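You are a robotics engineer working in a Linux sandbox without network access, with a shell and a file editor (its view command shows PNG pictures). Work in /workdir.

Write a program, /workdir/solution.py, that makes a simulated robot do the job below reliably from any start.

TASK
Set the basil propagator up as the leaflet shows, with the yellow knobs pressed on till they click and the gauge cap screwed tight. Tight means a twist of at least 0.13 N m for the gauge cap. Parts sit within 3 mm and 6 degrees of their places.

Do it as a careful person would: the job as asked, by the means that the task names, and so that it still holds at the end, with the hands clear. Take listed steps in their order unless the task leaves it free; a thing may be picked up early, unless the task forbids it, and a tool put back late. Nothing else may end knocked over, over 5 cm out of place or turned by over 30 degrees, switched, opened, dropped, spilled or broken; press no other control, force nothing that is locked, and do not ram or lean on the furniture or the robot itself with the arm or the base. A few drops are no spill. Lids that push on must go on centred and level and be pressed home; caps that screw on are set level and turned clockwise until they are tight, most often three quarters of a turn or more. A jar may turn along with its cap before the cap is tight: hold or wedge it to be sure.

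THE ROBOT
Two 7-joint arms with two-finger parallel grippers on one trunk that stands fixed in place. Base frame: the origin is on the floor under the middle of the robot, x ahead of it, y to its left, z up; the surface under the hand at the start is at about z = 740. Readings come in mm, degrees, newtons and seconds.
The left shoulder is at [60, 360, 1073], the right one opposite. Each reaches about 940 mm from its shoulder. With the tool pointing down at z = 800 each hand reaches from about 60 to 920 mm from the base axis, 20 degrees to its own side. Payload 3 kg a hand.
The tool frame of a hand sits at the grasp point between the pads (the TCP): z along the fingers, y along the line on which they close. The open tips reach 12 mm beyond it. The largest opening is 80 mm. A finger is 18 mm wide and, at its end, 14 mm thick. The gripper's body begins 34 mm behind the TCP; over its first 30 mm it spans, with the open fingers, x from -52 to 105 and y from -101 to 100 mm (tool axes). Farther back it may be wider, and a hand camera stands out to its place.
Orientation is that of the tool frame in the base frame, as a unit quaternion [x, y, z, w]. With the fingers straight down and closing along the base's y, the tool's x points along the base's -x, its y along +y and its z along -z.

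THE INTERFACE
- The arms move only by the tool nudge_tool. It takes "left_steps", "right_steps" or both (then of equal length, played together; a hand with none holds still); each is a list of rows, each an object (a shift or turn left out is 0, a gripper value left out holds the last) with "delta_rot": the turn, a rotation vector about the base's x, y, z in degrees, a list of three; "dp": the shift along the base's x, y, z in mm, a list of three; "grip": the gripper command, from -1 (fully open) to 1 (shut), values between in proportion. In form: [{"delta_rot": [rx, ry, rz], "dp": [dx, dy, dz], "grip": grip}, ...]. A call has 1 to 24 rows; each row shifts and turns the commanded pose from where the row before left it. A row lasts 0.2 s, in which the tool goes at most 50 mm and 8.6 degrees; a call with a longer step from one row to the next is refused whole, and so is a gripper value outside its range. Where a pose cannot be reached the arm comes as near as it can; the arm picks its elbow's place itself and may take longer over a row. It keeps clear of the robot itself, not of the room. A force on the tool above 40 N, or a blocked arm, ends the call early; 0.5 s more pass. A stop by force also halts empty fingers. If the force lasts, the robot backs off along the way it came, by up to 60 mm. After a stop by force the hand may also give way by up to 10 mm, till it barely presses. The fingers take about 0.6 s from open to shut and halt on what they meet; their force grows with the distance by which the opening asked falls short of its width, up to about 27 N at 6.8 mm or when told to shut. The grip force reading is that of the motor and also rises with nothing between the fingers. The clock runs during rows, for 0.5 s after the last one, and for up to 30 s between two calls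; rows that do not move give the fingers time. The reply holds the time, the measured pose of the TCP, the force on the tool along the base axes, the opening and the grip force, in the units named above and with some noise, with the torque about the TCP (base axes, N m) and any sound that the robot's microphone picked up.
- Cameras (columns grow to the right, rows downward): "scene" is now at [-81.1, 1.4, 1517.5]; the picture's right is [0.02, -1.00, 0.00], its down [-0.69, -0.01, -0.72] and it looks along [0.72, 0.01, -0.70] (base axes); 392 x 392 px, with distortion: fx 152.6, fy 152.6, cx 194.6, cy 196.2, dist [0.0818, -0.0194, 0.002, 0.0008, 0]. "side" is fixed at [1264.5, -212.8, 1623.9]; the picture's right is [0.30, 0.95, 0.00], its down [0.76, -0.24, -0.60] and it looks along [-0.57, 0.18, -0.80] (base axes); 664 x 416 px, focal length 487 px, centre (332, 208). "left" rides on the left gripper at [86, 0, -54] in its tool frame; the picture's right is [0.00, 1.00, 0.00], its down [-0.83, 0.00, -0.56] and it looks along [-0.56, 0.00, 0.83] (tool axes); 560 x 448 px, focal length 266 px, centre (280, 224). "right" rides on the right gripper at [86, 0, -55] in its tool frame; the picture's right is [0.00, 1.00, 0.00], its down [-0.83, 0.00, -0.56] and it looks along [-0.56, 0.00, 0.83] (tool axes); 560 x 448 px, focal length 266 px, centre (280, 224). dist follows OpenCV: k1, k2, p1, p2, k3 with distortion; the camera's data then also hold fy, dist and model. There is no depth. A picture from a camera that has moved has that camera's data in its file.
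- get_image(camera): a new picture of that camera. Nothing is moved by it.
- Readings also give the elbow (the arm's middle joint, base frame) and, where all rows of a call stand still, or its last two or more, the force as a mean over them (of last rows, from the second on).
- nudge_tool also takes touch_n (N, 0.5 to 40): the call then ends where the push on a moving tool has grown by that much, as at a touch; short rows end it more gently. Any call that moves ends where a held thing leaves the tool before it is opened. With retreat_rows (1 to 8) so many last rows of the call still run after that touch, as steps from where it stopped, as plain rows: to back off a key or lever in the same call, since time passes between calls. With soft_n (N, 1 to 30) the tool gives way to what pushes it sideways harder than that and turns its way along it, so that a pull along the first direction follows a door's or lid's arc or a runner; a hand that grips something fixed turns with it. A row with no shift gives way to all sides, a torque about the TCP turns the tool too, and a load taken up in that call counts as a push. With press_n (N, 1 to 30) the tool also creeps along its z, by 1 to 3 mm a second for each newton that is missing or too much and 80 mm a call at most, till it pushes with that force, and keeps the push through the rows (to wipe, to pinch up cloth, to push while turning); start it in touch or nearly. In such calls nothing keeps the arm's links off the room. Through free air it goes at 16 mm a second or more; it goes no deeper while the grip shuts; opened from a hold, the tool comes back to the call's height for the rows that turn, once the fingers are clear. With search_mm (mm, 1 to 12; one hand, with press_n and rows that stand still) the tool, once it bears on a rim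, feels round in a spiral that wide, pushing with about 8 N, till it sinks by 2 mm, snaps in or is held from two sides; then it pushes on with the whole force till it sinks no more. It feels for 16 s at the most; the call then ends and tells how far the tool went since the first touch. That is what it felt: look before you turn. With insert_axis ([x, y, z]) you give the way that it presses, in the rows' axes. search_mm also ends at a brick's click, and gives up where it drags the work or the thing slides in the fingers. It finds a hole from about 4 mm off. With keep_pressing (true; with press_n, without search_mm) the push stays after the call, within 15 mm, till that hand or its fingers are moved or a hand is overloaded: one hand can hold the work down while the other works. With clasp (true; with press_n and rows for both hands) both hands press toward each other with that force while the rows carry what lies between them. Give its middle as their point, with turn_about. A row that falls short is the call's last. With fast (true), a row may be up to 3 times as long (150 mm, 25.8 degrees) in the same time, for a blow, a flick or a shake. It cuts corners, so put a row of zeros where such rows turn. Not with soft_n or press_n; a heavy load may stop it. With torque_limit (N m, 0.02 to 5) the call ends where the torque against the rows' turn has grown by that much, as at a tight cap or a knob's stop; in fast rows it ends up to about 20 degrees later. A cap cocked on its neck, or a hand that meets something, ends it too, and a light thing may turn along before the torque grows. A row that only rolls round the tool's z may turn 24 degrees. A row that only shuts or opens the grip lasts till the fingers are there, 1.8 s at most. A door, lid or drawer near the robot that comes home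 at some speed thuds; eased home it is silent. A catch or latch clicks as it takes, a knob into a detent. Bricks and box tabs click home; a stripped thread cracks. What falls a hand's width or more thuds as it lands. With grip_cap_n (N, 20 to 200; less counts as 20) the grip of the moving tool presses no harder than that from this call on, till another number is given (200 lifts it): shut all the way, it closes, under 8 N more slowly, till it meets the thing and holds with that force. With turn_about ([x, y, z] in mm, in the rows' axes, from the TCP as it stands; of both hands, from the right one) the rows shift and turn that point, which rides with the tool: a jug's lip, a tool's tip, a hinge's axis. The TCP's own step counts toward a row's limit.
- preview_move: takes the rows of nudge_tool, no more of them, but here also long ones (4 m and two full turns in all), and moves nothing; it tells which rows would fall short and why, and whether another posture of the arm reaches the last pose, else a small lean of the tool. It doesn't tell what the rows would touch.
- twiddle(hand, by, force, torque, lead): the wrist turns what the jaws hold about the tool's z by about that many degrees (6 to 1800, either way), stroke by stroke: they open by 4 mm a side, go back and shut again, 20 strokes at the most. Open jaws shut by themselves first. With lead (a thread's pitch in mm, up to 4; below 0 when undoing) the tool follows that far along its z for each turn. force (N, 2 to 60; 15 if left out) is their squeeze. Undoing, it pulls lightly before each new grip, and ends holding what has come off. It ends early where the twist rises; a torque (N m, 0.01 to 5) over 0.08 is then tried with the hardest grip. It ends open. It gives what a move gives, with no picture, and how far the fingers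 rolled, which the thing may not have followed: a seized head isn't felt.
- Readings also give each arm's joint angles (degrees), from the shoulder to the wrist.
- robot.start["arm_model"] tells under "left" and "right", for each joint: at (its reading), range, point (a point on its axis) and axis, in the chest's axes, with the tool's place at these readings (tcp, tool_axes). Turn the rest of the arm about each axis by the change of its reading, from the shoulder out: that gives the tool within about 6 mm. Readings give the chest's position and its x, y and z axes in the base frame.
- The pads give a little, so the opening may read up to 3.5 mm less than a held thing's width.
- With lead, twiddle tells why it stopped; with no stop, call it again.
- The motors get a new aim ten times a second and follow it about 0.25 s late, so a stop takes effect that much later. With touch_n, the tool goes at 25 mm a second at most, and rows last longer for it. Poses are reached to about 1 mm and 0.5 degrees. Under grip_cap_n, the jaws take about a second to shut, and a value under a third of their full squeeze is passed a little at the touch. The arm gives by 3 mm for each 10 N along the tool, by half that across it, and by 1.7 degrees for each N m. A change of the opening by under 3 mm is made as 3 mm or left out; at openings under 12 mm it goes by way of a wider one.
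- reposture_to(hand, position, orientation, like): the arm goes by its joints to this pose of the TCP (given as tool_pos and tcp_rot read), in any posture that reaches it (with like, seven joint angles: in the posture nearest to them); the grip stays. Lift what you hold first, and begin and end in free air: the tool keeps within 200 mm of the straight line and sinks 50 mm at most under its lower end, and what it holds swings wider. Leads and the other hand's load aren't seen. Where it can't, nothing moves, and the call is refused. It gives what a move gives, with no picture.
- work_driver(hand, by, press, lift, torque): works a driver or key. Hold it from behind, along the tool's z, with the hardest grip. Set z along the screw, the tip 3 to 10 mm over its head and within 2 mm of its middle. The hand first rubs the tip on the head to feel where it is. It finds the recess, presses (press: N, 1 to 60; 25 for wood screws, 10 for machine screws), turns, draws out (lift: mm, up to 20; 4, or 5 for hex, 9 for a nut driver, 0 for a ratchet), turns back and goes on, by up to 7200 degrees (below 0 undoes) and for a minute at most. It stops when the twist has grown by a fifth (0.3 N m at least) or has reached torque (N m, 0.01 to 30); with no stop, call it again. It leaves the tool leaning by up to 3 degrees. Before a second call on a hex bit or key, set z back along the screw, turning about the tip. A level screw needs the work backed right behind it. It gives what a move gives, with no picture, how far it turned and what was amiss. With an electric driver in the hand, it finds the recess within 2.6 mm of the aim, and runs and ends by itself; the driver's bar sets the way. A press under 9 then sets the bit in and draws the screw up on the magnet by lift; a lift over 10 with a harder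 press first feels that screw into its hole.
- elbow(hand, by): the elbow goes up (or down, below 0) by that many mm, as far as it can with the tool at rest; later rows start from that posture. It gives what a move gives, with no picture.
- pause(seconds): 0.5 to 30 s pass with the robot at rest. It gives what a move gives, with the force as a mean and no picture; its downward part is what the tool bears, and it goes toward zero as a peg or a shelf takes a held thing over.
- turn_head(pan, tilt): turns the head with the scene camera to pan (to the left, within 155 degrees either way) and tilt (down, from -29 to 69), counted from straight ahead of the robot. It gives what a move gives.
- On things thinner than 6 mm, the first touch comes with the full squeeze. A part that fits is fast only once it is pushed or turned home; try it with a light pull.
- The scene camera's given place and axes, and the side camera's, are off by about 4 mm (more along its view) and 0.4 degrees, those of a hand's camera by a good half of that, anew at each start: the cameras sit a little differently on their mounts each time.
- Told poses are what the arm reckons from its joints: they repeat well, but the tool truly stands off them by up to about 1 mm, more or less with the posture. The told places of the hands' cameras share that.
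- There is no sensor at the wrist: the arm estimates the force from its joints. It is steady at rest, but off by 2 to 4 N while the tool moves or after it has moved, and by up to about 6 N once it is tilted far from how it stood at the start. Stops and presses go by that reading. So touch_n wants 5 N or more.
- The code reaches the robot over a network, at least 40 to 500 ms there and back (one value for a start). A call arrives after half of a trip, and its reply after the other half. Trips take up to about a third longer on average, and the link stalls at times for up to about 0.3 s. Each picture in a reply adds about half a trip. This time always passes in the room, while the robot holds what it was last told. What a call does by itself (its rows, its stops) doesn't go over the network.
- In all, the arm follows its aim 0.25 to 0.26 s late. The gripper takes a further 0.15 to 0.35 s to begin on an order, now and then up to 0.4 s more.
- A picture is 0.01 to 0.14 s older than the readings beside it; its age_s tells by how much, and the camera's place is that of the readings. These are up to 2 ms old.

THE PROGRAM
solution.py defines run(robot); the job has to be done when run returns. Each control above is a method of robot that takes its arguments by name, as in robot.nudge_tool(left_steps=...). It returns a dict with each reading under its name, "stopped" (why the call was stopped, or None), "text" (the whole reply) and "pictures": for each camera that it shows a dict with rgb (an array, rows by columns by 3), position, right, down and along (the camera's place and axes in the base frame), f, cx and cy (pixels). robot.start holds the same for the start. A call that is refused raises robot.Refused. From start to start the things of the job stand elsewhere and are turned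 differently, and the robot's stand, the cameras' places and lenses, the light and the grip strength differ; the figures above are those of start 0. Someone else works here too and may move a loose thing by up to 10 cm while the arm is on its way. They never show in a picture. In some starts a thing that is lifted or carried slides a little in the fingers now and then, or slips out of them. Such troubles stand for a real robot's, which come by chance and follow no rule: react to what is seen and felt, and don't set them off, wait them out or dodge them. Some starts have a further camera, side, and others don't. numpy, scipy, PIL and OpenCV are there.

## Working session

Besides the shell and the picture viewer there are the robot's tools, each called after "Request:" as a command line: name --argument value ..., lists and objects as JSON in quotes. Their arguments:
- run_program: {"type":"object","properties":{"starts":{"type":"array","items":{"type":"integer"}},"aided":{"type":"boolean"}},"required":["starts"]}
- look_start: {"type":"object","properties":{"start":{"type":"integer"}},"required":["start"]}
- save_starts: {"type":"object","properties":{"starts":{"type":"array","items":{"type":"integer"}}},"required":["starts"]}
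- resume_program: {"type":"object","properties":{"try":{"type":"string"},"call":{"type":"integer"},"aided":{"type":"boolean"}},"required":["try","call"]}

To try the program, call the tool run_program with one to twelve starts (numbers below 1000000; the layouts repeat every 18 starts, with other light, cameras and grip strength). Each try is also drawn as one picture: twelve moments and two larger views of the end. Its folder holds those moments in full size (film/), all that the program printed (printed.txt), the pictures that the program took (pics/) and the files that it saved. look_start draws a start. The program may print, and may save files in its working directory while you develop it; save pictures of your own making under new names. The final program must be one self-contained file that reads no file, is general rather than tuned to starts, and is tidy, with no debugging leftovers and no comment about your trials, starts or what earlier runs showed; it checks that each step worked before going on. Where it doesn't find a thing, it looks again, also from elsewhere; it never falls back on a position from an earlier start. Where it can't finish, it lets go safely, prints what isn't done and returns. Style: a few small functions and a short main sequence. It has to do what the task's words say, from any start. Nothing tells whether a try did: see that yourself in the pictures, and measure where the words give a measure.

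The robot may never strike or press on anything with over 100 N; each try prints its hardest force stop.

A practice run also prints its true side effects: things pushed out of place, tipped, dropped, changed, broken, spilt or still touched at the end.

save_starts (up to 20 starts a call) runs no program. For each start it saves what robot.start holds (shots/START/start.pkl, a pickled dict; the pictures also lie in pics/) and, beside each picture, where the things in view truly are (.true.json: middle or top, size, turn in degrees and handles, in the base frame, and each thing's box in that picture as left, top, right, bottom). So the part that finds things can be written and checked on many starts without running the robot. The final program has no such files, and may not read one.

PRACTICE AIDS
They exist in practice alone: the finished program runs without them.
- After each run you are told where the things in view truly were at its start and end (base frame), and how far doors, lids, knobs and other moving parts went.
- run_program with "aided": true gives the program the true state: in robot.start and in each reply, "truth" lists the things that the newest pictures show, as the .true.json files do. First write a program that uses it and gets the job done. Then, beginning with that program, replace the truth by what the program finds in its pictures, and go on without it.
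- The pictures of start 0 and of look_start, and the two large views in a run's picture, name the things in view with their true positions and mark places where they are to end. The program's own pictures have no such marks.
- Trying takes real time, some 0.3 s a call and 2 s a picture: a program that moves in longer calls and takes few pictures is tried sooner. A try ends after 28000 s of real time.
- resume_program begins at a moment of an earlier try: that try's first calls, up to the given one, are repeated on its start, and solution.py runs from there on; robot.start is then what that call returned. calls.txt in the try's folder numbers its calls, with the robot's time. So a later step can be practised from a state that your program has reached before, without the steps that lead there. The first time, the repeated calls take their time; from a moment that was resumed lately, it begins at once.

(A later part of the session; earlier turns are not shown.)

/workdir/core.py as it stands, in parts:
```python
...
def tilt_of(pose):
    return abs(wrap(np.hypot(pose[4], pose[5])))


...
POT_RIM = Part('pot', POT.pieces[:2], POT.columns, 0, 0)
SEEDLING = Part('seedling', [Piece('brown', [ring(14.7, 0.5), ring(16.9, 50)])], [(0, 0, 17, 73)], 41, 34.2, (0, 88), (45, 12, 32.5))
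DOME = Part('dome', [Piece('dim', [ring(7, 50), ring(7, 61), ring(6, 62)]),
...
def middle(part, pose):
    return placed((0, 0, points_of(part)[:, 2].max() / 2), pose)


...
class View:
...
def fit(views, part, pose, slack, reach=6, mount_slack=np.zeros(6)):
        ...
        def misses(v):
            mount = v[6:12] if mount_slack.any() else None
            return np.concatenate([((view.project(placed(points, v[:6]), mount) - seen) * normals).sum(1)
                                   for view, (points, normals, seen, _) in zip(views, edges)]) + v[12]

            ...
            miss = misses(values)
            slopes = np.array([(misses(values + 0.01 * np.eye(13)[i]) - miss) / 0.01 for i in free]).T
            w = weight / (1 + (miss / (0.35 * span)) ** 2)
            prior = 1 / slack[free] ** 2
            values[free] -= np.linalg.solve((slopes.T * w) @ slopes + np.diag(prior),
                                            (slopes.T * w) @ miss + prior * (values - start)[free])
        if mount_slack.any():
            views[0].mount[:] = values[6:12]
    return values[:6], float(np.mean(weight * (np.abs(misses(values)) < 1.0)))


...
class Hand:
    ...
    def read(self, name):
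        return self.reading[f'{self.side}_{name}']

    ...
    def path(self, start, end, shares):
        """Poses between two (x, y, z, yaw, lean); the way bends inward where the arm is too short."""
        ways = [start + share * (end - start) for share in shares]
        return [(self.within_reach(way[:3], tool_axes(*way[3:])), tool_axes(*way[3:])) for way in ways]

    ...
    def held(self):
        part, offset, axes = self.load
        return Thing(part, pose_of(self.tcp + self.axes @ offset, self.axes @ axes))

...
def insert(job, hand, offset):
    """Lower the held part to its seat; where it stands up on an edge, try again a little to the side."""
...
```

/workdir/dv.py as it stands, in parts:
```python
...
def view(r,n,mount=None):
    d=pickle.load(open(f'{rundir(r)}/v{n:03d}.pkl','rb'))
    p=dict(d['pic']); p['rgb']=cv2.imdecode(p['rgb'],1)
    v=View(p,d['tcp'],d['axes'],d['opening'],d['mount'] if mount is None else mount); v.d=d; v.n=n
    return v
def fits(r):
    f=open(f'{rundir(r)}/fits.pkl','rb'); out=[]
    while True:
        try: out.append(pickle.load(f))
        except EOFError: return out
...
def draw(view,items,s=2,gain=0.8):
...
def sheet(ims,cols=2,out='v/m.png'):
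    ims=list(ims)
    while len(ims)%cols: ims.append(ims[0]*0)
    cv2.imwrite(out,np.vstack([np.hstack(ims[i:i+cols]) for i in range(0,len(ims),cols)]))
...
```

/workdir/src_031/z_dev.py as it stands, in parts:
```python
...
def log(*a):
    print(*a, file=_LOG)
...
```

```bash
cd /workdir; cat > tr4.py <<'EOF'
import sys,glob,re,math,collections
st=collections.defaultdict(list)
for f in sorted(glob.glob(f'runs/{sys.argv[1]}*/log.txt')):
    row=[]; pin=[]; P='-'; outs=[]; on=False
    for i,l in enumerate(open(f),1):
        if l.startswith('FETCH'): pl=float(l.split('[')[1].split()[0]); row=[]; pin=[]; ex=None; on=False
        if l.startswith('PARAM'): P='/'.join(l.split()[1:]); on=True
        if l.startswith('pinch'): pin.append(l.split()[3])
        if l.startswith('EXPECT'): ex=int(l.split()[1])
        if l.startswith('PUT'): tl=float(l.split(']')[1].split()[1])
        if l.startswith('TROUBLE') and on: outs.append(f"{i}:g{P} l{pl:.0f} n{len(pin)} TR {l[8:30]}"); on=False
        if l.startswith('TRUTH'):
            m=re.match(r"TRUTH (\S+) .*?\[(.*?)\] tilt (\S+) size .*?\] \[(.*?)\]",l)
            row.append(int(m[3]) if m[3]!='None' else -1)
            if m[1][0]=='d':
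                outs.append(f"{i}:g{P} l{pl:.0f}>{tl:.0f} n{len(pin)} w{pin[-1]} e{ex} "+'>'.join(map(str,row)))
    print(f.split('/')[1][9:],'\n   '+'\n   '.join(outs))
EOF
python3 tr4.py 032; grep -c 'STILL UP' runs/032*/log.txt
```

```text
268 
   1918:g12 l0>0 n1 w31.6 e88 88>88>87>87
   1993:g8 l25>-50 n3 w31.2 e12 87>12>12>0
269 
   1095:g8 l25>-50 n2 w31.0 e9 86>13>13>0
   1317:g12 l10>13 n1 w31.7 e89 87>89>89>87
   1398:g8 l20>-52 n4 w30.7 e15 85>12>12>0
   1583:g8 l20 n16 TR the seedling does not 
270 
   741:g12 l25>-50 n2 w30.9 e11 87>12>10>0
   1094:g12 l25>-50 n1 w31.5 e12 87>13>11>0
   1382:g8 l-30>-30 n1 w30.6 e88 87>87>87>87
   1465:g12 l25>-50 n4 w31.5 e11 87>12>10>0
   1958:g8 l-5>-2 n1 w31.2 e89 87>90>89>87
   2013:g17 l25>-53 n1 w32.1 e8 82>4>2>0
   2518:g12 l10>13 n2 w31.2 e89 87>90>90>87
271 
   782:g17 l20>-55 n1 w31.7 e11 87>12>11>0
   2470:g8 l25>-47 n1 w30.4 e14 87>15>13>0
272 
   714:g17 l-35>-35 n2 w31.8 e86 87>87>87>87
   772:g17 l25>-53 n1 w32.0 e9 87>9>8>0
   926:g12 l-5>-2 n2 w31.6 e89 87>90>90>87
   981:g17 l25>-53 n1 w31.8 e10 87>9>9>0
   1085:g8 l-5>-2 n1 w31.0 e89 87>90>90>87
   1136:g17 l25 n1 TR the seedling is not se
   1152:g17 l25>-56 n1 w32.2 e6 85>87>87>87
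   1215:g8 l25>-50 n1 w31.2 e12 87>12>12>0
   1692:g17 l20>-55 n2 w31.9 e11 87>12>11>0
   2066:g17 l-5>-2 n2 w31.8 e90 87>90>90>87
   2121:g17 l25>-53 n1 w32.0 e9 87>9>7>0
273 
   701:g17 l25>-53 n1 w31.9 e8 87>9>6>0
   1504:g17 l20>-55 n1 w31.8 e11 87>12>10>0
   1936:g8 l20 n2 TR the seedling is not se
274 
   1009:g8 l-5>-2 n2 w31.2 e89 87>90>90>87
   1070:g8 l20>-52 n2 w30.8 e14 87>15>14>0
   1212:g12 l0>0 n1 w31.6 e86 87>87>87>87
   1273:g17 l25>-56 n1 w32.0 e3 87>6>0>0
   2117:g8 l25 n1 TR the seedling is not se
275 
   637:g8 l15>15 n1 w31.4 e87 87>87>87>87
   698:g8 l20>-52 n1 w31.4 e14 87>15>14>0
   1131:g12 l0>3 n1 w31.4 e89 87>90>90>87
   1192:g8 l20>-52 n2 w30.7 e14 72>3>3>0
   2149:g8 l20 n65 TR the seedling does not 
runs/032_start268/log.txt:41
runs/032_start269/log.txt:10
runs/032_start270/log.txt:25
runs/032_start271/log.txt:41
runs/032_start272/log.txt:18
runs/032_start273/log.txt:31
runs/032_start274/log.txt:26
runs/032_start275/log.txt:13
```

```bash
cd /workdir; sed -n 1440,1530p runs/032_start269/log.txt | grep -v '  fit' | cut -c1-150; echo; grep -n -E '^(FETCH|PARAM|pinch|in hand|TROUBLE|held|  locate)' runs/032_start275/log.txt | awk -F: '$1>1850' | head -30 | cut -c1-130
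```

```text
pinch 0 1.0 32.6
#1021 1641.3 nudge r n1  [621.9, -269.1, 806.7] F [-0.8, -0.5, -0.7] Tz -0.01 w 32.6 
  look 188 right tcp [ 621.9 -269.   806.6] yaw 9 lean 0 w 32.6
in hand [-0.4 -0.5  9.3] [0.1 0.3] 0.97
#1024 1643.8 nudge r n1  [621.9, -269.1, 806.6] F [1.1, -1.3, 1.1] Tz 0.0 w 42.9 
#1025 1644.7 nudge r n1  [621.6, -269.6, 797.2] F [-1.4, -0.8, 1.6] Tz 0.02 w 42.9 
#1026 1645.8 nudge r n1  [621.5, -269.5, 797.2] F [-1.4, -1.0, 1.4] Tz 0.03 w 33.9 
held 33.9 0.0
#1027 1647.5 nudge r n5  [621.5, -269.5, 797.2] F [-1.6, -1.0, 1.5] Tz 0.01 w 33.9 
pinch 0 0.8 33.9
#1028 1648.7 nudge r n1  [621.5, -269.5, 797.2] F [-1.5, -1.0, 1.4] Tz 0.01 w 42.9 
#1029 1649.5 nudge r n1  [620.7, -269.6, 797.0] F [-0.9, -0.3, 1.3] Tz 0.05 w 42.9 
#1030 1650.7 nudge r n1  [620.7, -269.6, 797.0] F [-0.8, -0.2, 1.3] Tz 0.05 w 32.6 
held 32.6 0.1
#1031 1652.3 nudge r n5  [620.7, -269.6, 797.0] F [-0.9, -0.2, 1.3] Tz 0.06 w 32.6 
pinch 0 1.1 32.6
#1032 1653.1 nudge r n1  [621.6, -269.1, 806.3] F [0.3, -0.5, 0.6] Tz -0.06 w 32.6 
  look 189 right tcp [ 621.5 -268.9  806.3] yaw 9 lean 0 w 32.6
in hand [-0.5 -0.6  9.8] [0.1 0.5] 0.97
#1035 1655.7 nudge r n1  [621.5, -268.9, 806.3] F [0.2, -0.3, 0.7] Tz -0.06 w 42.9 
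#1036 1656.5 nudge r n1  [621.2, -269.0, 797.8] F [0.2, -1.1, 2.2] Tz 0.08 w 42.9 
#1037 1657.7 nudge r n1  [621.2, -269.2, 797.7] F [0.3, -1.4, 2.2] Tz 0.08 w 32.6 
held 32.6 0.0
#1038 1659.3 nudge r n5  [621.2, -269.2, 797.7] F [0.2, -1.4, 2.2] Tz 0.1 w 32.6 
pinch 0.7 0.9 32.6
#1039 1660.1 nudge r n1  [621.1, -269.5, 806.1] F [-0.7, -0.7, -0.1] Tz 0.0 w 32.6 
  look 190 right tcp [ 621.2 -269.4  806.3] yaw 9 lean 0 w 32.6
in hand [-0.7 -0.1  8. ] [0.2 0.2] 0.98
#1042 1662.7 nudge r n1  [621.2, -269.5, 806.3] F [-0.7, -0.6, 0.0] Tz -0.01 w 42.9 
#1043 1663.5 nudge r n1  [621.4, -269.4, 797.2] F [-1.3, 0.3, 1.5] Tz 0.02 w 42.9 
#1044 1664.5 nudge r n1  [621.4, -269.3, 797.2] F [-1.3, 0.1, 1.6] Tz 0.02 w 32.6 
held 32.6 0.1
#1045 1666.1 nudge r n5  [621.4, -269.3, 797.2] F [-1.2, 0.1, 1.5] Tz 0.02 w 32.6 
pinch 0.7 1.0 32.6
#1046 1666.9 nudge r n1  [620.9, -269.9, 807.4] F [-0.8, -1.1, -0.4] Tz -0.02 w 32.6 
  look 191 right tcp [ 621.  -269.9  807.4] yaw 9 lean 0 w 32.6
in hand [-1.1  0.5  9.7] [0.5 0. ] 0.98
#1049 1669.5 nudge r n1  [621.0, -269.9, 807.4] F [-1.1, -0.7, -0.2] Tz 0.0 w 42.9 
#1050 1670.3 nudge r n1  [621.3, -268.9, 797.2] F [0.0, -0.2, 0.3] Tz 0.11 w 42.9 
#1051 1671.5 nudge r n1  [621.3, -269.4, 796.9] F [-0.9, -0.6, 0.6] Tz 0.11 w 32.6 
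held 32.6 0.1
#1052 1673.1 nudge r n5  [621.3, -269.4, 796.9] F [-0.9, -0.7, 0.7] Tz 0.12 w 32.6 
pinch 0.7 0.8 32.6
#1053 1673.9 nudge r n1  [620.9, -268.9, 807.2] F [-2.7, -1.3, -1.2] Tz -0.01 w 32.6 
  look 192 right tcp [ 621.1 -269.   807. ] yaw 9 lean 0 w 32.6
in hand [-1.5 -1.   9.8] [ 0.1 -0.2] 0.97
#1056 1676.3 nudge r n1  [621.1, -269.0, 807.0] F [-2.5, -1.3, -1.3] Tz -0.02 w 42.9 
#1057 1677.1 nudge r n1  [621.5, -269.1, 796.9] F [-0.5, -1.4, 1.5] Tz 0.04 w 42.9 
#1058 1678.3 nudge r n1  [621.6, -269.3, 796.8] F [-0.7, -1.5, 1.4] Tz 0.04 w 32.6 
held 32.6 0.1
#1059 1679.9 nudge r n5  [621.6, -269.3, 796.8] F [-0.7, -1.5, 1.3] Tz 0.04 w 32.6 
pinch 0.7 1.1 32.6
#1060 1680.7 nudge r n1  [621.5, -269.5, 807.6] F [-0.5, -1.3, -1.0] Tz -0.04 w 32.6 
  look 193 right tcp [ 621.7 -269.5  807.5] yaw 9 lean 0 w 32.6
in hand [-1.1 -0.1 10.5] [0.  0.3] 0.97
#1063 1683.3 nudge r n1  [621.7, -269.5, 807.5] F [-1.0, -1.2, -1.1] Tz 0.01 w 42.9 
#1064 1684.1 nudge r n1  [620.7, -270.0, 797.1] F [0.1, -0.1, 0.6] Tz 0.1 w 42.9 
#1065 1685.3 nudge r n1  [620.7, -270.0, 797.1] F [0.1, 0.0, 0.7] Tz 0.11 w 31.7 
held 31.7 0.0
#1066 1686.9 nudge r n5  [620.7, -270.0, 797.1] F [0.1, -0.1, 0.7] Tz 0.11 w 31.7 
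pinch 1.4 0.9 31.7

1857:in hand [-0.7  0.6  9.1] [-0.  -0.1] 0.95
1861:held 33.0 0.0
1863:pinch 0 1.0 33.0
1871:in hand [-0.4  1.   9.7] [ 0.3 -0.3] 0.96
1875:held 33.9 0.0
1877:pinch 0 0.8 33.9
1881:held 33.0 0.1
1883:pinch 0 1.1 33.0
1891:in hand [-0.2  0.9  9.5] [-0.1  0.4] 0.97
1895:held 33.0 0.1
1897:pinch 0.7 0.9 33.0
1901:held 33.0 0.0
1903:pinch 0.7 1.0 33.0
1907:held 33.0 0.1
1909:pinch 0.7 0.8 33.0
1913:held 32.0 0.0
1915:pinch 0.7 1.1 32.0
1923:in hand [0.5 1.1 9.4] [0.1 0. ] 0.97
1927:held 32.0 0.3
1929:pinch 1.4 0.9 32.0
1937:in hand [0.1 0.9 9. ] [ 0.6 -0.6] 0.97
1941:held 32.0 0.5
1943:pinch 1.4 1.0 32.0
1951:in hand [-0.3  1.1  9. ] [-0.4 -0.1] 0.97
1955:held 32.0 0.2
1957:pinch 1.4 0.8 32.0
1965:in hand [-0.2  2.1  9.5] [ 0.  -0.6] 0.98
1969:held 32.0 0.5
1971:pinch 1.4 1.1 32.0
1979:in hand [-0.4  0.5 -0.4] [-0.8 -0.6] 0.97
```

```bash
cd /workdir; for x in 272:1136 273:1936 274:2117; do s=${x%:*}; l=${x#*:}; sed -n $((l-16)),$((l+1))p runs/032_start$s/log.txt | cut -c1-130 | grep -v '^#'; echo; done
```

```text
  fit seedling v[151] -> [ 643.9 -319.7  767.5  -44.4  -61.9  -60.3] d [ 0.6 -0.   0.4  0.  -1.1  1.9] m 0.68 
  fit seedling v[151] -> [ 643.4 -319.3  762.8  -44.4  -62.5  -60.2] d [ 0.1  0.4 -0.2  0.  -1.8  1.9] m 0.16 
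  fit seedling v[151] -> [ 643.4 -319.5  759.   -44.4  -61.8  -60.2] d [ 0.1  0.1 -0.   0.  -1.   1.9] m 0.16 
  fit seedling v[151] -> [ 643.4 -319.5  756.4  -44.4  -62.   -60.4] d [ 0.1  0.2  1.3  0.  -1.2  1.7] m 0.12 
in hand [-0.6  0.4 -0.2] [-1.1  1.9] 0.68
TRUTH a_raised basil seedling [619.0, -295.0, 771.0] tilt 85 size [34.0, 34.0, 73.0] [744.0, 797.0]
preview [ 629.6 -258.3  776.3] -39.570726676454036 -56.0 every row is in reach
PUT 30.4 [ 629.6 -258.3  776.3] -39.570726676454036 -56.0 [ 626.2 -255.8  744. ]
  look 152 right tcp [ 621.7 -298.6  881.1] yaw -44 lean 25 w 32.0
  fit seedling v[152] -> [ 643.1 -320.3  879.4  -44.5  -58.9  -63.3] d [-0.3 -0.1  0.1  0.   1.9 -1.3] m 0.15 
  fit seedling v[152] -> [ 643.4 -320.2  874.4  -44.5  -60.3  -62.3] d [-0.1 -0.   0.1  0.   0.5 -0.3] m 0.08 
  fit seedling v[152] -> [ 643.4 -320.3  869.4  -44.5  -60.6  -63. ] d [-0.  -0.1 -0.9  0.   0.2 -1. ] m 0.08 
  fit seedling v[152] -> [ 643.6 -320.   868.6  -44.5  -61.9  -62.8] d [ 0.2  0.2  2.2  0.  -1.1 -0.9] m 0.08 
  fit seedling v[152] -> [ 643.7 -320.3  864.   -44.5  -61.2  -60.5] d [ 0.2 -0.1  1.6  0.  -0.4  1.5] m 0.06 
in hand [ 0.  -0.1 -0.1] [ 0.5 -0.3] 0.08
TROUBLE the seedling is not seen in the fingers 1398.2
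preview [ 629.8 -258.4  776.4] -39.570726676454036 -56.0 every row is in reach

pinch 0 0.9 30.2
held 30.5 1.3
pinch 0 1.0 30.5
  look 280 right tcp [ 618.4 -259.7  773.1] yaw 59 lean 20 w 30.5
  fit seedling v[280] -> [ 628.7 -242.3  770.8   58.6   72.8  -45.6] d [-0.3 -0.3 -2.   0.  -0.4 -1. ] m 0.11 
  fit seedling v[280] -> [ 629.6 -240.9  767.5   58.6   73.1  -45.4] d [ 0.5  1.1 -0.3  0.  -0.1 -0.9] m 0.33 
  fit seedling v[280] -> [ 629.2 -242.1  765.3   58.6   71.6  -42.7] d [ 0.1 -0.1  1.5  0.  -1.5  1.8] m 0.36 
  fit seedling v[280] -> [ 629.3 -242.1  759.    58.6   75.8  -43.3] d [ 0.2 -0.1 -0.8  0.   2.6  1.3] m 0.07 
  fit seedling v[280] -> [ 629.2 -241.8  756.3   58.6   72.6  -44.4] d [ 0.1  0.2  0.5  0.  -0.6  0.2] m 0.11 
in hand [-1.   0.1  0.6] [-0.1 -0.9] 0.33
TROUBLE the seedling is not seen in the fingers 2668.1
preview [ 603.9 -258.2  768.3] 40.3765053126223 -52.0 every row is in reach

cramped False short -0.02298301860889751
held 30.4 1.9
pinch 0 0.9 30.4
  look 307 right tcp [ 665.5 -291.9  772.8] yaw 169 lean 25 w 30.4
  fit seedling v[307] -> [ 646.8 -288.2  770.7  168.1   18.3   85.4] d [ 2.6 -0.6 -1.8  0.   0.2 -0.7] m 0.25 
  fit seedling v[307] -> [ 643.8 -287.5  768.   168.1   18.7   85.1] d [-0.4  0.1  0.4  0.   0.6 -1. ] m 0.30 
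  fit seedling v[307] -> [ 644.6 -287.3  765.6  168.1   15.4   85.2] d [ 0.4  0.3  2.1  0.  -2.8 -0.9] m 0.17 
  fit seedling v[307] -> [ 644.1 -287.4  760.3  168.1   16.2   85.5] d [-0.1  0.2  0.8  0.  -2.  -0.6] m 0.05 
  fit seedling v[307] -> [ 644.3 -287.4  756.1  168.1   15.9   86. ] d [ 0.1  0.2  0.6  0.  -2.3 -0.1] m 0.03 
in hand [-0.5 -0.  -0.2] [ 0.6 -1. ] 0.3
TROUBLE the seedling is not seen in the fingers 3032.8
preview [ 809.5 -211.1  769.2] 120.8657846778104 -50.0 every row is in reach
```

```bash
cd /workdir; cat > tr5.py <<'EOF'
import sys,glob,re,collections
for f in sorted(sum((glob.glob(f'runs/{a}*/log.txt') for a in sys.argv[1:]),[])):
    out=[]; held=None; P='u'; n=0
    for i,l in enumerate(open(f),1):
        if l.startswith('PARAM'): P='g'+l.split()[1]
        if l.startswith(('INSTALL','STILL','TRUTH d_up')): P='u'
        if l.startswith('held ') and l[5].isdigit(): held=l.split()[1:]
        if l.startswith('pinch'):
            n+=1
            _,d,s,w=l.split()
            if float(held[1])>2.0 or abs(float(held[0])-float(w))>0.8: out.append(f'{i}:{P} {d}+{s} {held[0]}/{held[1]}N>{w}')
    print(f.split('/')[1],n,' | '.join(out)[:900])
EOF
python3 tr5.py 032; grep -n -E '^(PARAM|pinch|held [0-9]|TRUTH d)' runs/032_start269/log.txt | awk -F: '$1>1000 && $1<1445' | cut -c1-60 | tr '\n' ' '
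```

```text
032_start268 52 
032_start269 201 
032_start270 66 1935:g8 0+0.9 32.1/9.8N>31.2
032_start271 49 
032_start272 47 
032_start273 52 544:u 0+1.0 31.2/1.4N>34.2 | 2177:u 0+0.9 31.2/0.9N>34.2
032_start274 52 422:u 0+1.0 31.2/1.8N>34.4 | 2007:u 0+1.0 31.2/1.6N>34.4 | 2019:u 0+1.1 31.2/1.0N>34.4 | 2165:g8 0+1.0 31.2/1.9N>34.4
032_start275 163 
1002:PARAM 8 1017:held 12.5 39.6 1039:PARAM 8 1054:held 31.4 1.0 1056:pinch 0 0.9 31.0 1068:held 31.0 0.1 1070:pinch 0 1.0 31.0 1095:TRUTH d_up basil seedling [626.0, -265.0, 780.0] tilt 0 1121:held 33.0 0.1 1123:pinch 0 0.9 33.0 1135:held 33.0 0.1 1137:pinch 0 1.0 33.0 1149:held 33.0 0.1 1151:pinch 0 0.8 33.0 1163:held 33.0 0.0 1165:pinch 0 1.1 33.0 1177:held 33.0 0.1 1179:pinch 0.7 0.9 33.0 1183:held 32.0 0.4 1185:pinch 0.7 1.0 32.0 1197:held 33.0 0.2 1199:pinch 0.7 0.8 33.0 1203:held 32.3 0.3 1205:pinch 0.7 1.1 32.3 1217:held 32.3 0.7 1219:pinch 1.4 0.9 32.3 1223:held 32.3 0.0 1225:pinch 1.4 1.0 32.3 1229:held 32.3 0.0 1231:pinch 1.4 0.8 32.3 1235:held 31.4 0.8 1237:pinch 1.4 1.1 31.4 1266:PARAM 12 1284:held 31.7 0.9 1293:pinch 0 0.9 31.7 1317:TRUTH d_up basil seedling [610.0, -303.0, 760.0] tilt 8 1330:PARAM 8 1345:held 31.7 0.1 1347:pinch 0 0.9 31.7 1351:held 30.7 0.1 1353:pinch 0 1.0 30.7 1365:held 31.7 0.0 1367:pinch 0 0.8 31.7 1371:held 30.7 0.5 1373:pinch 0 1.1 30.7 1398:TRUTH d_up basil seedling [622.0, -267.0, 780.0] tilt 0 1424:held 32.6 0.1 1426:pinch 0 0.9 32.6 1438:held 32.6 0.0 1440:pinch 0 1.0 32.6 
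```

```bash
cd /workdir; sed -n 1040,1123p runs/032_start269/log.txt | grep -v -E '  fit|preview' | cut -c1-140
```

```text
#740 1200.8 nudge r n1  [826.1, -298.2, 909.8] F [-1.0, -2.4, 1.2] Tz -0.1 w 41.6 
#741 1202.6 nudge r n6  [704.8, -338.0, 909.8] F [-0.5, -0.4, -0.2] Tz 0.0 w 41.6 
  look 145 right tcp [ 705.  -338.2  909.7] yaw 106 lean 0 w 41.6
#744 1208.6 nudge r n20  [707.9, -337.5, 910.2] F [-1.7, -0.5, 0.1] Tz 0.09 w 41.6 
#745 1210.0 nudge r n4  [708.1, -337.4, 824.6] F [0.1, -1.2, 1.7] Tz 0.06 w 41.6 
  look 146 right tcp [ 708.1 -337.8  824.6] yaw 16 lean 25 w 41.6
#748 1212.7 nudge r n4  [708.1, -337.1, 800.1] F [-0.9, -0.8, 1.7] Tz 0.12 w 41.6 
#749 1215.7 nudge r n12 {'touch_n': np.float64(6.125)} [708.7, -336.8, 763.5] F [-1.5, -0.7, 2.9] Tz 0.2 w 41.6 
cramped False short -0.04132707315238804
#750 1217.1 nudge r n1  [708.7, -336.8, 763.6] F [-1.6, -0.5, 2.5] Tz 0.19 w 28.8 stopped in row 1 (right hand): the held thing left the too
#751 1218.4 nudge r n1  [708.7, -336.8, 763.6] F [-1.5, -0.4, 2.6] Tz 0.2 w 31.4 
held 31.4 1.0
#752 1220.0 nudge r n5  [708.8, -336.8, 763.6] F [-1.6, -0.4, 2.6] Tz 0.19 w 31.0 
pinch 0 0.9 31.0
#753 1220.8 nudge r n1  [708.4, -336.8, 773.0] F [-1.5, -1.0, 1.0] Tz 0.14 w 31.0 
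  look 147 right tcp [ 708.5 -336.6  773. ] yaw 16 lean 25 w 31.0
in hand [4.4 0.  9.8] [0.7 0.8] 0.37
#756 1223.4 nudge r n1  [708.5, -336.6, 773.0] F [-1.5, -0.9, 1.1] Tz 0.14 w 41.0 
#757 1224.2 nudge r n1  [708.4, -336.6, 764.0] F [-1.3, 0.1, 0.5] Tz 0.19 w 41.0 
#758 1225.2 nudge r n1  [708.4, -336.8, 763.5] F [-2.5, -0.7, 0.5] Tz 0.2 w 31.0 
held 31.0 0.1
#759 1226.8 nudge r n5  [708.4, -336.8, 763.5] F [-2.4, -0.5, 0.5] Tz 0.2 w 31.0 
pinch 0 1.0 31.0
#760 1227.6 nudge r n1  [708.7, -337.0, 773.5] F [-1.9, -0.8, -0.8] Tz 0.14 w 31.0 
  look 148 right tcp [ 708.8 -337.1  773.5] yaw 16 lean 25 w 31.0
in hand [ 1.  -0.2  3.4] [1.  2.2] 0.4
TRUTH a_raised basil seedling [693.0, -340.0, 771.0] tilt 86 size [34.0, 34.0, 73.0] [745.0, 796.0]
PUT 29.4 [ 624.4 -266.6  769.3] -20.269360785571685 -50.0 [ 617.4 -264.5  744. ]
#765 1245.3 nudge r n6  [708.3, -336.1, 899.5] F [-2.2, -1.4, -0.8] Tz 0.12 w 31.0 
#766 1247.1 nudge r n6  [708.4, -337.5, 898.3] F [-0.5, 0.0, 2.0] Tz 0.04 w 31.0 
#767 1249.3 nudge r n8  [624.4, -265.9, 899.1] F [0.7, -2.2, -0.2] Tz -0.15 w 31.0 
#768 1252.2 nudge r n11  [624.7, -266.7, 898.8] F [0.2, -2.0, 0.4] Tz -0.23 w 31.0 
#769 1253.8 nudge r n5  [624.1, -266.5, 794.3] F [1.4, -0.7, 2.2] Tz -0.01 w 31.0 
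EXPECT 9
  look 149 right tcp [ 624.3 -267.   794.6] yaw -20 lean -50 w 31.0
TRUTH b_turned basil seedling [618.0, -263.0, 809.0] tilt 13 size [34.0, 34.0, 73.0] [768.0, 849.0]
#773 1258.1 nudge r n11 {'touch_n': np.float64(9.25)} [624.3, -265.9, 768.5] F [1.1, -2.9, 2.9] Tz -0.17 w 31.0 
held at [ 621.1 -265.9  771.1  -21.2   -2.1   -8.7] 8.979258483321871 short -0.27660519852099696
TRUTH c_down basil seedling [618.0, -262.0, 783.0] tilt 13 size [34.0, 34.0, 73.0] [742.0, 823.0]
#775 1259.3 nudge r n1  [624.3, -266.0, 768.6] F [1.1, -2.9, 3.2] Tz -0.17 w 42.2 
#776 1262.3 nudge r n12  [624.5, -266.1, 910.4] F [-0.3, -0.1, -2.0] Tz -0.19 w 42.2 
TRUTH d_up basil seedling [626.0, -265.0, 780.0] tilt 0 size [34.0, 34.0, 73.0] [744.0, 817.0]
#778 1265.2 nudge r n11  [624.9, -265.9, 909.9] F [-3.0, -1.1, 0.5] Tz -0.01 w 42.2 
#779 1266.5 nudge r n3  [587.4, -259.7, 909.5] F [-0.5, -0.1, -0.3] Tz -0.01 w 42.2 
#780 1267.6 nudge r n3  [587.8, -259.0, 910.7] F [-3.1, -1.2, 1.7] Tz 0.02 w 42.2 
  look 150 right tcp [ 587.9 -258.7  910.4] yaw -10 lean 10 w 42.2
#783 1272.6 nudge r n15  [612.6, -234.6, 910.4] F [-1.8, -0.7, 0.8] Tz 0.03 w 42.2 
  look 151 right tcp [ 612.6 -234.7  910.4] yaw -80 lean 10 w 42.2
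#786 1279.3 nudge r n24  [603.5, -284.9, 910.9] F [-0.6, 0.1, 1.1] Tz 0.09 w 42.2 
#787 1281.1 nudge r n6  [603.0, -291.2, 910.3] F [-0.5, -0.3, 1.2] Tz -0.01 w 42.2 
  look 152 right tcp [ 603.  -291.1  910.3] yaw 60 lean 10 w 42.2
#790 1286.1 nudge r n15  [636.0, -287.3, 910.8] F [-1.8, 0.3, 1.2] Tz -0.05 w 42.2 
  look 153 right tcp [ 636.  -287.3  910.8] yaw 130 lean 10 w 42.2
  locate seedling v[150, 151, 152, 153] floor 744.0 [ 625.  -266.8  744.2    0.    -0.    -0.2] 0.82 tilt 0 low 744.7
#793 1290.5 nudge r n1  [636.0, -287.4, 910.8] F [-1.8, 0.4, 1.3] Tz -0.06 w 42.2 
#794 1292.5 nudge r n7  [625.4, -266.9, 909.5] F [0.8, -0.6, -0.1] Tz 0.0 w 42.2 
  look 154 right tcp [ 625.2 -267.   909.8] yaw 99 lean 0 w 42.2
#797 1298.5 nudge r n20  [625.0, -267.1, 909.5] F [-1.8, -0.3, 0.1] Tz -0.01 w 42.2 
#798 1299.7 nudge r n2  [625.2, -266.0, 862.6] F [-3.1, -1.0, 0.7] Tz 0.05 w 42.2 
  look 155 right tcp [ 625.1 -266.1  862.8] yaw 9 lean 0 w 42.2
#801 1302.6 nudge r n5  [625.4, -266.5, 837.0] F [-0.9, -1.2, 2.2] Tz 0.01 w 42.2 
#802 1305.3 nudge r n9 {'touch_n': 6} [625.4, -266.5, 795.9] F [-1.5, 0.1, 1.3] Tz 0.06 w 42.2 
cramped False short 0.20823848379006904
#803 1306.3 nudge r n1  [625.4, -266.5, 795.9] F [-1.5, 0.1, 1.4] Tz 0.06 w 33.0 
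held 33.0 0.1
#804 1307.9 nudge r n5  [625.4, -266.5, 795.9] F [-1.5, 0.1, 1.3] Tz 0.06 w 33.0 
pinch 0 0.9 33.0
```

```bash
cd /workdir; grep -n -E 'left the tool' runs/032_start2*/log.txt | cut -c1-150; grep -n -E '^(PARAM|pinch|held [0-9]|TRUTH d)' runs/032_start275/log.txt | awk -F: '$1>1080 && $1<1860' | cut -c1-30 | sed 's/^[0-9]*://' | tr '\n' ' ' | cut -c1-1800; python3 - <<'EOF'
from dv import *
ims=[]
for r,n in (('032_start269',146),('032_start269',147),('032_start269',148),('032_start269',149),('032_start269',155),('032_start269',156),('032_start269',188),('032_start269',193)):
    v=view(r,n); im=draw(v,[],2)[130:730,260:860].copy(); cv2.putText(im,str(n),(5,25),0,0.8,(0,0,255),2); ims.append(cv2.resize(im,(400,400)))
sheet(ims,4)
EOF
```

```text
runs/032_start268/log.txt:1891:#1457 2404.4 nudge r n1  [699.1, -278.8, 764.3] F [1.1, -0.6, -2.3] Tz -0.08 w 31.6 stopped in row 1 (right hand): the 
runs/032_start268/log.txt:1944:#1500 2494.3 nudge r n1  [613.1, -316.4, 764.3] F [-0.2, -1.4, -0.3] Tz -0.12 w 30.0 stopped in row 1 (right hand): the
runs/032_start268/log.txt:1951:#1505 2500.1 nudge r n1  [613.1, -316.4, 764.3] F [-0.2, -1.5, -0.3] Tz -0.09 w 30.0 stopped in row 1 (right hand): the
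runs/032_start268/log.txt:1960:#1511 2506.3 nudge r n5  [613.1, -316.4, 764.3] F [-0.3, -1.4, -0.4] Tz -0.1 w 31.2 stopped in row 1 (right hand): the 
runs/032_start268/log.txt:2562:#2019 3392.4 nudge r n1  [713.3, -272.0, 762.9] F [-1.8, -1.6, -0.9] Tz -0.01 w 30.8 stopped in row 1 (right hand): the
runs/032_start269/log.txt:1052:#750 1217.1 nudge r n1  [708.7, -336.8, 763.6] F [-1.6, -0.5, 2.5] Tz 0.19 w 28.8 stopped in row 1 (right hand): the he
runs/032_start269/log.txt:1285:#907 1442.2 nudge r n5  [694.2, -301.6, 763.6] F [-0.6, -2.3, 1.0] Tz -0.07 w 31.7 stopped in row 1 (right hand): the h
runs/032_start269/log.txt:1343:#951 1531.2 nudge r n1  [620.1, -315.3, 762.8] F [-2.0, -1.6, 2.2] Tz 0.26 w 24.6 stopped in row 1 (right hand): the he
runs/032_start270/log.txt:705:#461 697.1 nudge r n1  [753.5, -244.9, 764.3] F [-1.2, 3.0, 3.8] Tz -0.09 w 31.8 stopped in row 1 (right hand): the held
runs/032_start270/log.txt:712:#466 702.7 nudge r n1  [753.5, -244.9, 764.5] F [-1.1, 2.6, 3.6] Tz -0.1 w 30.9 stopped in row 1 (right hand): the held 
runs/032_start270/log.txt:1061:#759 1176.5 nudge r n5  [715.2, -284.8, 764.5] F [-0.5, -0.1, 2.5] Tz -0.1 w 31.5 stopped in row 1 (right hand): the he
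runs/032_start270/log.txt:1352:#998 1566.6 nudge r n1  [736.7, -277.5, 763.3] F [0.9, -1.2, 1.9] Tz 0.22 w 30.6 stopped in row 1 (right hand): the hel
runs/032_start270/log.txt:1417:#1051 1666.9 nudge r n1  [633.6, -260.9, 764.5] F [-1.3, 0.2, 3.1] Tz 0.03 w 30.6 stopped in row 1 (right hand): the he
runs/032_start270/log.txt:1432:#1061 1677.1 nudge r n5  [633.7, -261.2, 764.0] F [-2.1, -2.1, 1.6] Tz 0.13 w 31.5 stopped in row 1 (right hand): the h
runs/032_start270/log.txt:1931:#1477 2339.5 nudge r n1  [662.2, -290.7, 763.2] F [0.1, -1.4, 3.4] Tz 0.06 w 29.1 stopped in row 1 (right hand): the he
runs/032_start270/log.txt:1984:#1520 2413.1 nudge r n1  [631.0, -221.5, 764.9] F [-0.3, -1.6, 4.6] Tz 0.02 w 26.1 stopped in row 1 (right hand): the h
runs/032_start270/log.txt:2483:#1878 2929.8 nudge r n1  [713.2, -311.2, 764.0] F [1.1, -0.5, 3.4] Tz 0.1 w 30.6 stopped in row 1 (right hand): the hel
runs/032_start270/log.txt:2490:#1883 2935.4 nudge r n1  [713.2, -311.2, 764.1] F [1.2, -0.8, 3.3] Tz 0.11 w 25.5 stopped in row 1 (right hand): the he
runs/032_start271/log.txt:752:#502 795.0 nudge r n1  [620.4, -340.4, 764.6] F [1.2, 0.4, -0.2] Tz -0.01 w 31.7 stopped in row 1 (right hand): the held
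runs/032_start271/log.txt:2441:#1919 3116.8 nudge r n1  [640.3, -375.9, 763.4] F [1.8, 2.5, -3.3] Tz -0.11 w 30.4 stopped in row 1 (right hand): the h
runs/032_start272/log.txt:685:#450 720.2 nudge r n1  [794.1, -275.4, 764.3] F [0.6, 2.6, 2.3] Tz 0.31 w 31.8 stopped in row 1 (right hand): the held t
runs/032_start272/log.txt:743:#498 815.8 nudge r n1  [622.7, -297.5, 763.9] F [1.4, 1.7, -0.2] Tz -0.03 w 32.0 stopped in row 1 (right hand): the held
runs/032_start272/log.txt:899:#629 1039.3 nudge r n1  [745.9, -259.5, 764.4] F [-0.8, 1.3, 1.1] Tz 0.18 w 31.6 stopped in row 1 (right hand): the held
runs/032_start272/log.txt:952:#672 1120.5 nudge r n1  [623.6, -297.8, 764.5] F [0.2, 1.7, 0.6] Tz 0.13 w 31.8 stopped in row 1 (right hand): the held 
runs/032_start272/log.txt:1057:#759 1277.5 nudge r n1  [697.8, -344.5, 763.2] F [-0.5, 1.6, -0.1] Tz 0.27 w 31.0 stopped in row 1 (right hand): the he
runs/032_start272/log.txt:1128:#812 1397.0 nudge r n6  [621.7, -298.7, 880.9] F [0.6, -1.1, -0.5] Tz 0.06 w 32.0 stopped in row 5 (right hand): the he
runs/032_start272/log.txt:1186:#861 1488.0 nudge r n1  [607.9, -288.9, 767.7] F [-0.1, -0.1, -0.2] Tz 0.28 w 31.2 stopped in row 1 (right hand): the h
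runs/032_start272/log.txt:1656:#1234 2096.7 nudge r n1  [740.1, -311.5, 763.7] F [-0.6, -0.2, -0.5] Tz 0.32 w 30.7 stopped in row 1 (right hand): the 
runs/032_start272/log.txt:1663:#1239 2102.6 nudge r n1  [740.1, -311.5, 763.8] F [-0.7, -0.2, -0.4] Tz 0.31 w 31.9 stopped in row 1 (right hand): the 
runs/032_start272/log.txt:2031:#1549 2617.0 nudge r n1  [670.5, -366.6, 765.7] F [-2.1, -0.8, -0.9] Tz 0.2 w 30.6 stopped in row 1 (right hand): the h
runs/032_start272/log.txt:2038:#1554 2622.8 nudge r n1  [670.5, -366.8, 765.7] F [-1.8, -0.8, -1.7] Tz 0.09 w 31.8 stopped in row 1 (right hand): the 
runs/032_start272/log.txt:2092:#1598 2712.0 nudge r n1  [621.6, -297.6, 764.4] F [-2.3, 0.1, -0.6] Tz 0.19 w 32.0 stopped in row 1 (right hand): the h
runs/032_start273/log.txt:672:#435 746.6 nudge r n1  [681.4, -277.2, 764.9] F [2.2, 0.3, 2.1] Tz 0.07 w 31.9 J [1, 42, -1, 117, -51, -6, 43] stopped i
runs/032_start273/log.txt:1475:#1107 1978.3 nudge r n1  [601.3, -260.1, 764.4] F [3.4, -0.9, 2.8] Tz 0.16 w 31.9 stopped in row 1 (right hand): the he
runs/032_start273/log.txt:1916:#1479 2656.7 nudge r n1  [618.4, -260.1, 763.7] F [3.5, 0.3, 2.3] Tz 0.01 w 30.2 stopped in row 1 (right hand): the hel
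runs/032_start273/log.txt:1923:#1484 2663.2 nudge r n1  [618.4, -260.1, 763.7] F [3.6, 0.3, 2.2] Tz 0.02 w 30.5 stopped in row 1 (right hand): the hel
runs/032_start274/log.txt:978:#686 1236.0 nudge r n5  [675.7, -307.9, 763.6] F [-0.3, -0.4, 2.4] Tz 0.12 w 31.2 stopped in row 1 (right hand): the hel
runs/032_start274/log.txt:1041:#733 1334.6 nudge r n1  [588.7, -215.9, 763.8] F [-1.8, -1.1, 1.0] Tz 0.12 w 30.8 stopped in row 1 (right hand): the he
runs/032_start274/log.txt:1185:#854 1580.0 nudge r n1  [730.1, -272.2, 763.0] F [0.4, -0.2, 1.3] Tz 0.11 w 31.6 stopped in row 1 (right hand): the hel
runs/032_start274/log.txt:1240:#898 1681.2 nudge r n5  [585.0, -225.4, 764.5] F [-2.9, -1.9, 2.4] Tz 0.29 w 32.0 stopped in row 1 (right hand): the he
runs/032_start274/log.txt:2104:#1618 3027.5 nudge r n1  [665.7, -291.8, 763.3] F [-2.9, -1.4, 3.8] Tz 0.14 w 30.4 stopped in row 1 (right hand): the h
runs/032_start274/log.txt:2236:#1722 3228.3 nudge r n5  [715.5, -258.5, 763.4] F [-1.0, -2.2, 5.9] Tz 0.05 w 31.6 stopped in row 1 (right hand): the h
runs/032_start275/log.txt:610:#381 614.6 nudge r n1  [635.9, -259.6, 763.3] F [-0.3, -1.5, 1.8] Tz 0.01 w 31.4 stopped in row 1 (right hand): the held
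runs/032_start275/log.txt:665:#425 701.2 nudge r n5  [616.2, -271.0, 763.2] F [0.1, -2.1, 1.6] Tz 0.05 w 31.4 stopped in row 1 (right hand): the held 
runs/032_start275/log.txt:1104:#775 1279.2 nudge r n1  [657.3, -338.9, 763.5] F [-0.5, -1.5, 0.9] Tz 0.02 w 31.4 stopped in row 1 (right hand): the he
runs/032_start275/log.txt:1157:#818 1365.7 nudge r n1  [612.2, -263.6, 763.7] F [-0.8, -0.5, -0.8] Tz 0.08 w 25.0 stopped in row 1 (right hand): the h
PARAM 12 held 31.4 0.7 pinch 0 0.9 31.4 TRUTH d_up basil seedling PARAM 8 held 31.7 0.0 pinch 0 0.9 31.7 held 30.7 0.6 pinch 0 1.0 30.7 TRUTH d_up basil seedling held 33.9 0.1 pinch 0 0.9 33.9 held 32.6 0.1 pinch 0 1.0 32.6 held 33.9 0.0 pinch 0 0.8 33.9 held 32.6 0.0 pinch 0 1.1 32.6 held 32.6 0.0 pinch 0.7 0.9 32.6 held 32.6 0.5 pinch 0.7 1.0 32.6 held 32.6 0.1 pinch 0.7 0.8 32.6 held 32.6 0.0 pinch 0.7 1.1 32.6 held 32.0 0.8 pinch 1.4 0.9 32.0 held 33.0 0.7 pinch 0 0.9 33.0 held 32.6 0.2 pinch 0 0.9 32.6 held 32.6 0.0 pinch 0 1.0 32.6 held 33.9 0.0 pinch 0 0.8 33.9 held 32.6 0.0 pinch 0 1.1 32.6 held 32.6 0.0 pinch 0.7 0.9 32.6 held 32.6 0.1 pinch 0.7 1.0 32.6 held 32.6 0.0 pinch 0.7 0.8 32.6 held 32.6 0.1 pinch 0.7 1.1 32.6 held 32.0 0.2 pinch 1.4 0.9 32.0 held 32.0 0.8 pinch 1.4 1.0 32.0 held 32.6 0.0 pinch 0 0.9 32.6 held 32.6 0.0 pinch 0 1.0 32.6 held 33.9 0.2 pinch 0 0.8 33.9 held 32.6 0.1 pinch 0 1.1 32.6 held 32.6 0.1 pinch 0.7 0.9 32.6 held 32.6 0.0 pinch 0.7 1.0 32.6 held 32.6 0.0 pinch 0.7 0.8 32.6 held 32.6 0.0 pinch 0.7 1.1 32.6 held 32.0 0.3 pinch 1.4 0.9 32.0 held 33.0 0.1 pinch 0 0.9 32.6 held 32.6 0.0 pinch 0 1.0 32.6 held 33.9 0.1 pinch 0 0.8 33.9 held 32.6 0.0 pinch 0 1.1 32.6 held 33.0 0.1 pinch 0.7 0.9 32.6 held 33.0 0.2 pinch 0.7 1.0 33.0 held 33.0 0.0 pinch 0.7 0.8 33.0 held 33.0 0.1 pinch 0.7 1.1 33.0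 held 32.0 0.4 pinch 1.4 0.9 32.0 held 32.0 0.6 pinch 1.4 1.0 32.0 held 33.0 0.0 pinch 0 0.9 33.0 
```

View /workdir/v/m.png

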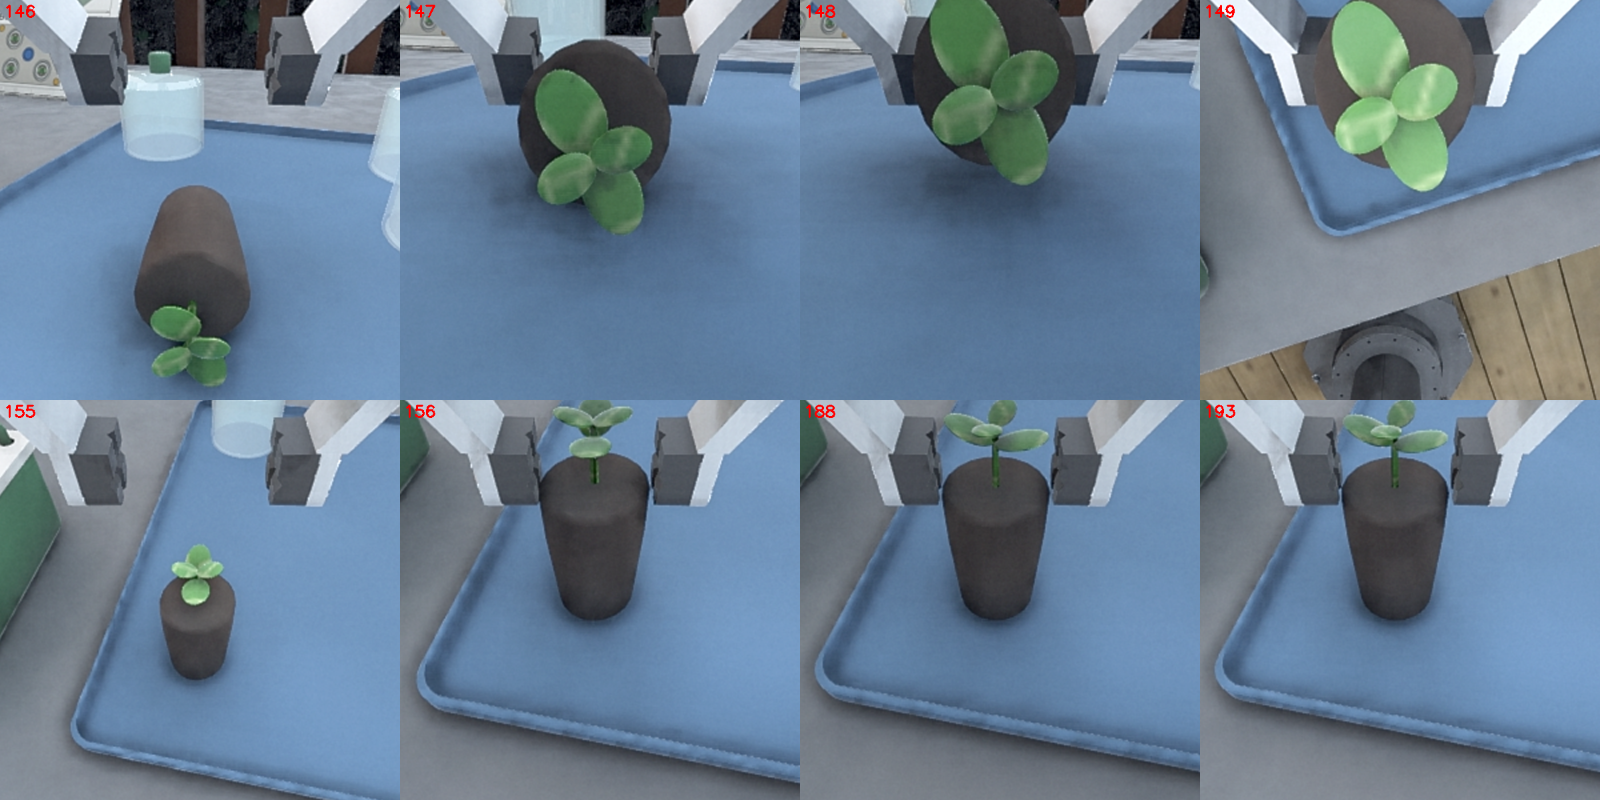

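```bash
cd /workdir; cat > /tmp/t1.py <<'EOF'
import sys; sys.path.insert(0,'/workdir')
from dv import *
import core,re
src=open('core.py').read()
def variant(tol):
    g={}
    s=src.replace("np.abs(misses(values)) < 1.0)","np.abs(misses(values)) < max(1.0, %f / np.linalg.norm(middle(part, pose) - views[0].picture['position'])))"%tol)
    exec(compile(s,'x','exec'),g.update(__name__='core') or g); return g
G=[variant(t) for t in (0,130,170)]
for r in sorted(glob.glob('runs/032*')):
    F=fits(r); seen=set()
    for k,f in enumerate(F):
        if f[1]=='seedling' and len(f[0])==1 and tilt_of(f[2])>45 and f[0][0] not in seen and sum(x[0]==f[0] for x in F)==5:
            seen.add(f[0][0]); v=view(r,f[0][0]); out=[]
            for g in G:
                fs=[g['fit']([v],g['SEEDLING'],x[2],[0.5,0.5,2,0,2,2]) for x in F[k:k+5]]
                b=max(fs,key=lambda q:q[1]-0.015*abs(q[0][2]-F[k+1][2][2]))
                out.append(f'{b[1]:.2f}/{b[0][2]-F[k+1][2][2]:.0f}')
            print(r[-3:],f[0][0],'l%.0f'%np.degrees(np.arcsin(-v.d['axes'][2,0])),*out,end=' | ')
    print()
EOF
python3 /tmp/t1.py
```

```text
268 281 l0 0.77/0 0.83/0 0.90/0 | 268 289 l25 0.54/0 0.60/0 0.62/0 | 268 290 l25 0.53/0 0.58/0 0.62/0 | 268 387 l-35 0.54/-0 0.61/0 0.71/0 | 
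269 147 l25 0.37/-11 0.53/-12 0.64/-11 | 269 148 l25 0.40/-3 0.48/-3 0.49/-3 | 269 169 l10 0.61/-0 0.63/-0 0.65/-0 | 269 170 l10 0.48/0 0.55/0 0.58/0 | 269 178 l20 0.55/-9 0.58/-9 0.59/-9 | 269 179 l20 0.60/1 0.62/1 0.64/1 | 
270 95 l25 0.41/-1 0.44/-1 0.49/-1 | 270 151 l25 0.54/-1 0.59/-1 0.61/-1 | 270 152 l25 0.57/-2 0.61/-1 0.66/-2 | 270 195 l-30 0.51/-5 0.51/-1 0.56/-1 | 270 203 l25 0.43/-0 0.48/-0 0.60/-0 | 270 204 l25 0.48/-0 0.53/-0 0.60/-0 | 270 282 l-5 0.63/0 0.72/0 0.83/0 | 270 290 l25 0.47/-0 0.59/-0 0.65/-0 | 270 352 l10 0.53/1 0.55/1 0.62/1 | 270 360 l20 0.54/2 0.54/2 0.59/2 | 
271 101 l20 0.54/2 0.61/2 0.67/2 | 271 374 l25 0.49/-0 0.57/-0 0.64/-0 | 
272 90 l-35 0.79/-0 0.80/-0 0.84/-0 | 272 98 l25 0.64/-0 0.67/-0 0.78/-0 | 272 120 l-5 0.66/0 0.72/0 0.81/0 | 272 128 l25 0.63/0 0.67/0 0.76/0 | 272 143 l-5 0.70/1 0.76/1 0.89/1 | 272 151 l25 0.68/0 0.73/0 0.78/0 | 272 152 l25 0.08/0 0.09/0 0.17/5 | 272 160 l25 0.43/2 0.52/-0 0.63/-0 | 272 228 l20 0.50/2 0.55/2 0.67/2 | 272 285 l-5 0.66/1 0.70/1 0.81/1 | 272 293 l25 0.45/0 0.50/0 0.57/0 | 
273 84 l25 0.49/-0 0.56/-0 0.62/-0 | 273 210 l20 0.61/1 0.63/1 0.67/1 | 273 280 l20 0.33/-0 0.47/-3 0.49/-3 | 
274 134 l-5 0.57/0 0.59/1 0.63/0 | 274 135 l-5 0.70/1 0.85/1 0.90/1 | 274 143 l20 0.41/-1 0.49/-1 0.52/-1 | 274 165 l-0 0.68/1 0.73/1 0.77/1 | 274 173 l25 0.65/-1 0.70/-1 0.80/-1 | 274 174 l25 0.66/-3 0.78/-3 0.87/-3 | 274 307 l25 0.30/0 0.43/0 0.56/0 | 274 321 l-35 0.54/1 0.59/1 0.71/2 | 274 322 l-35 0.56/-0 0.63/-0 0.68/2 | 
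275 78 l15 0.52/1 0.57/1 0.63/1 | 275 86 l20 0.45/2 0.53/2 0.65/2 | 275 87 l20 0.43/1 0.48/1 0.62/1 | 275 153 l0 0.75/0 0.78/0 0.82/0 | 275 161 l20 0.58/2 0.66/2 0.78/2 | 
```

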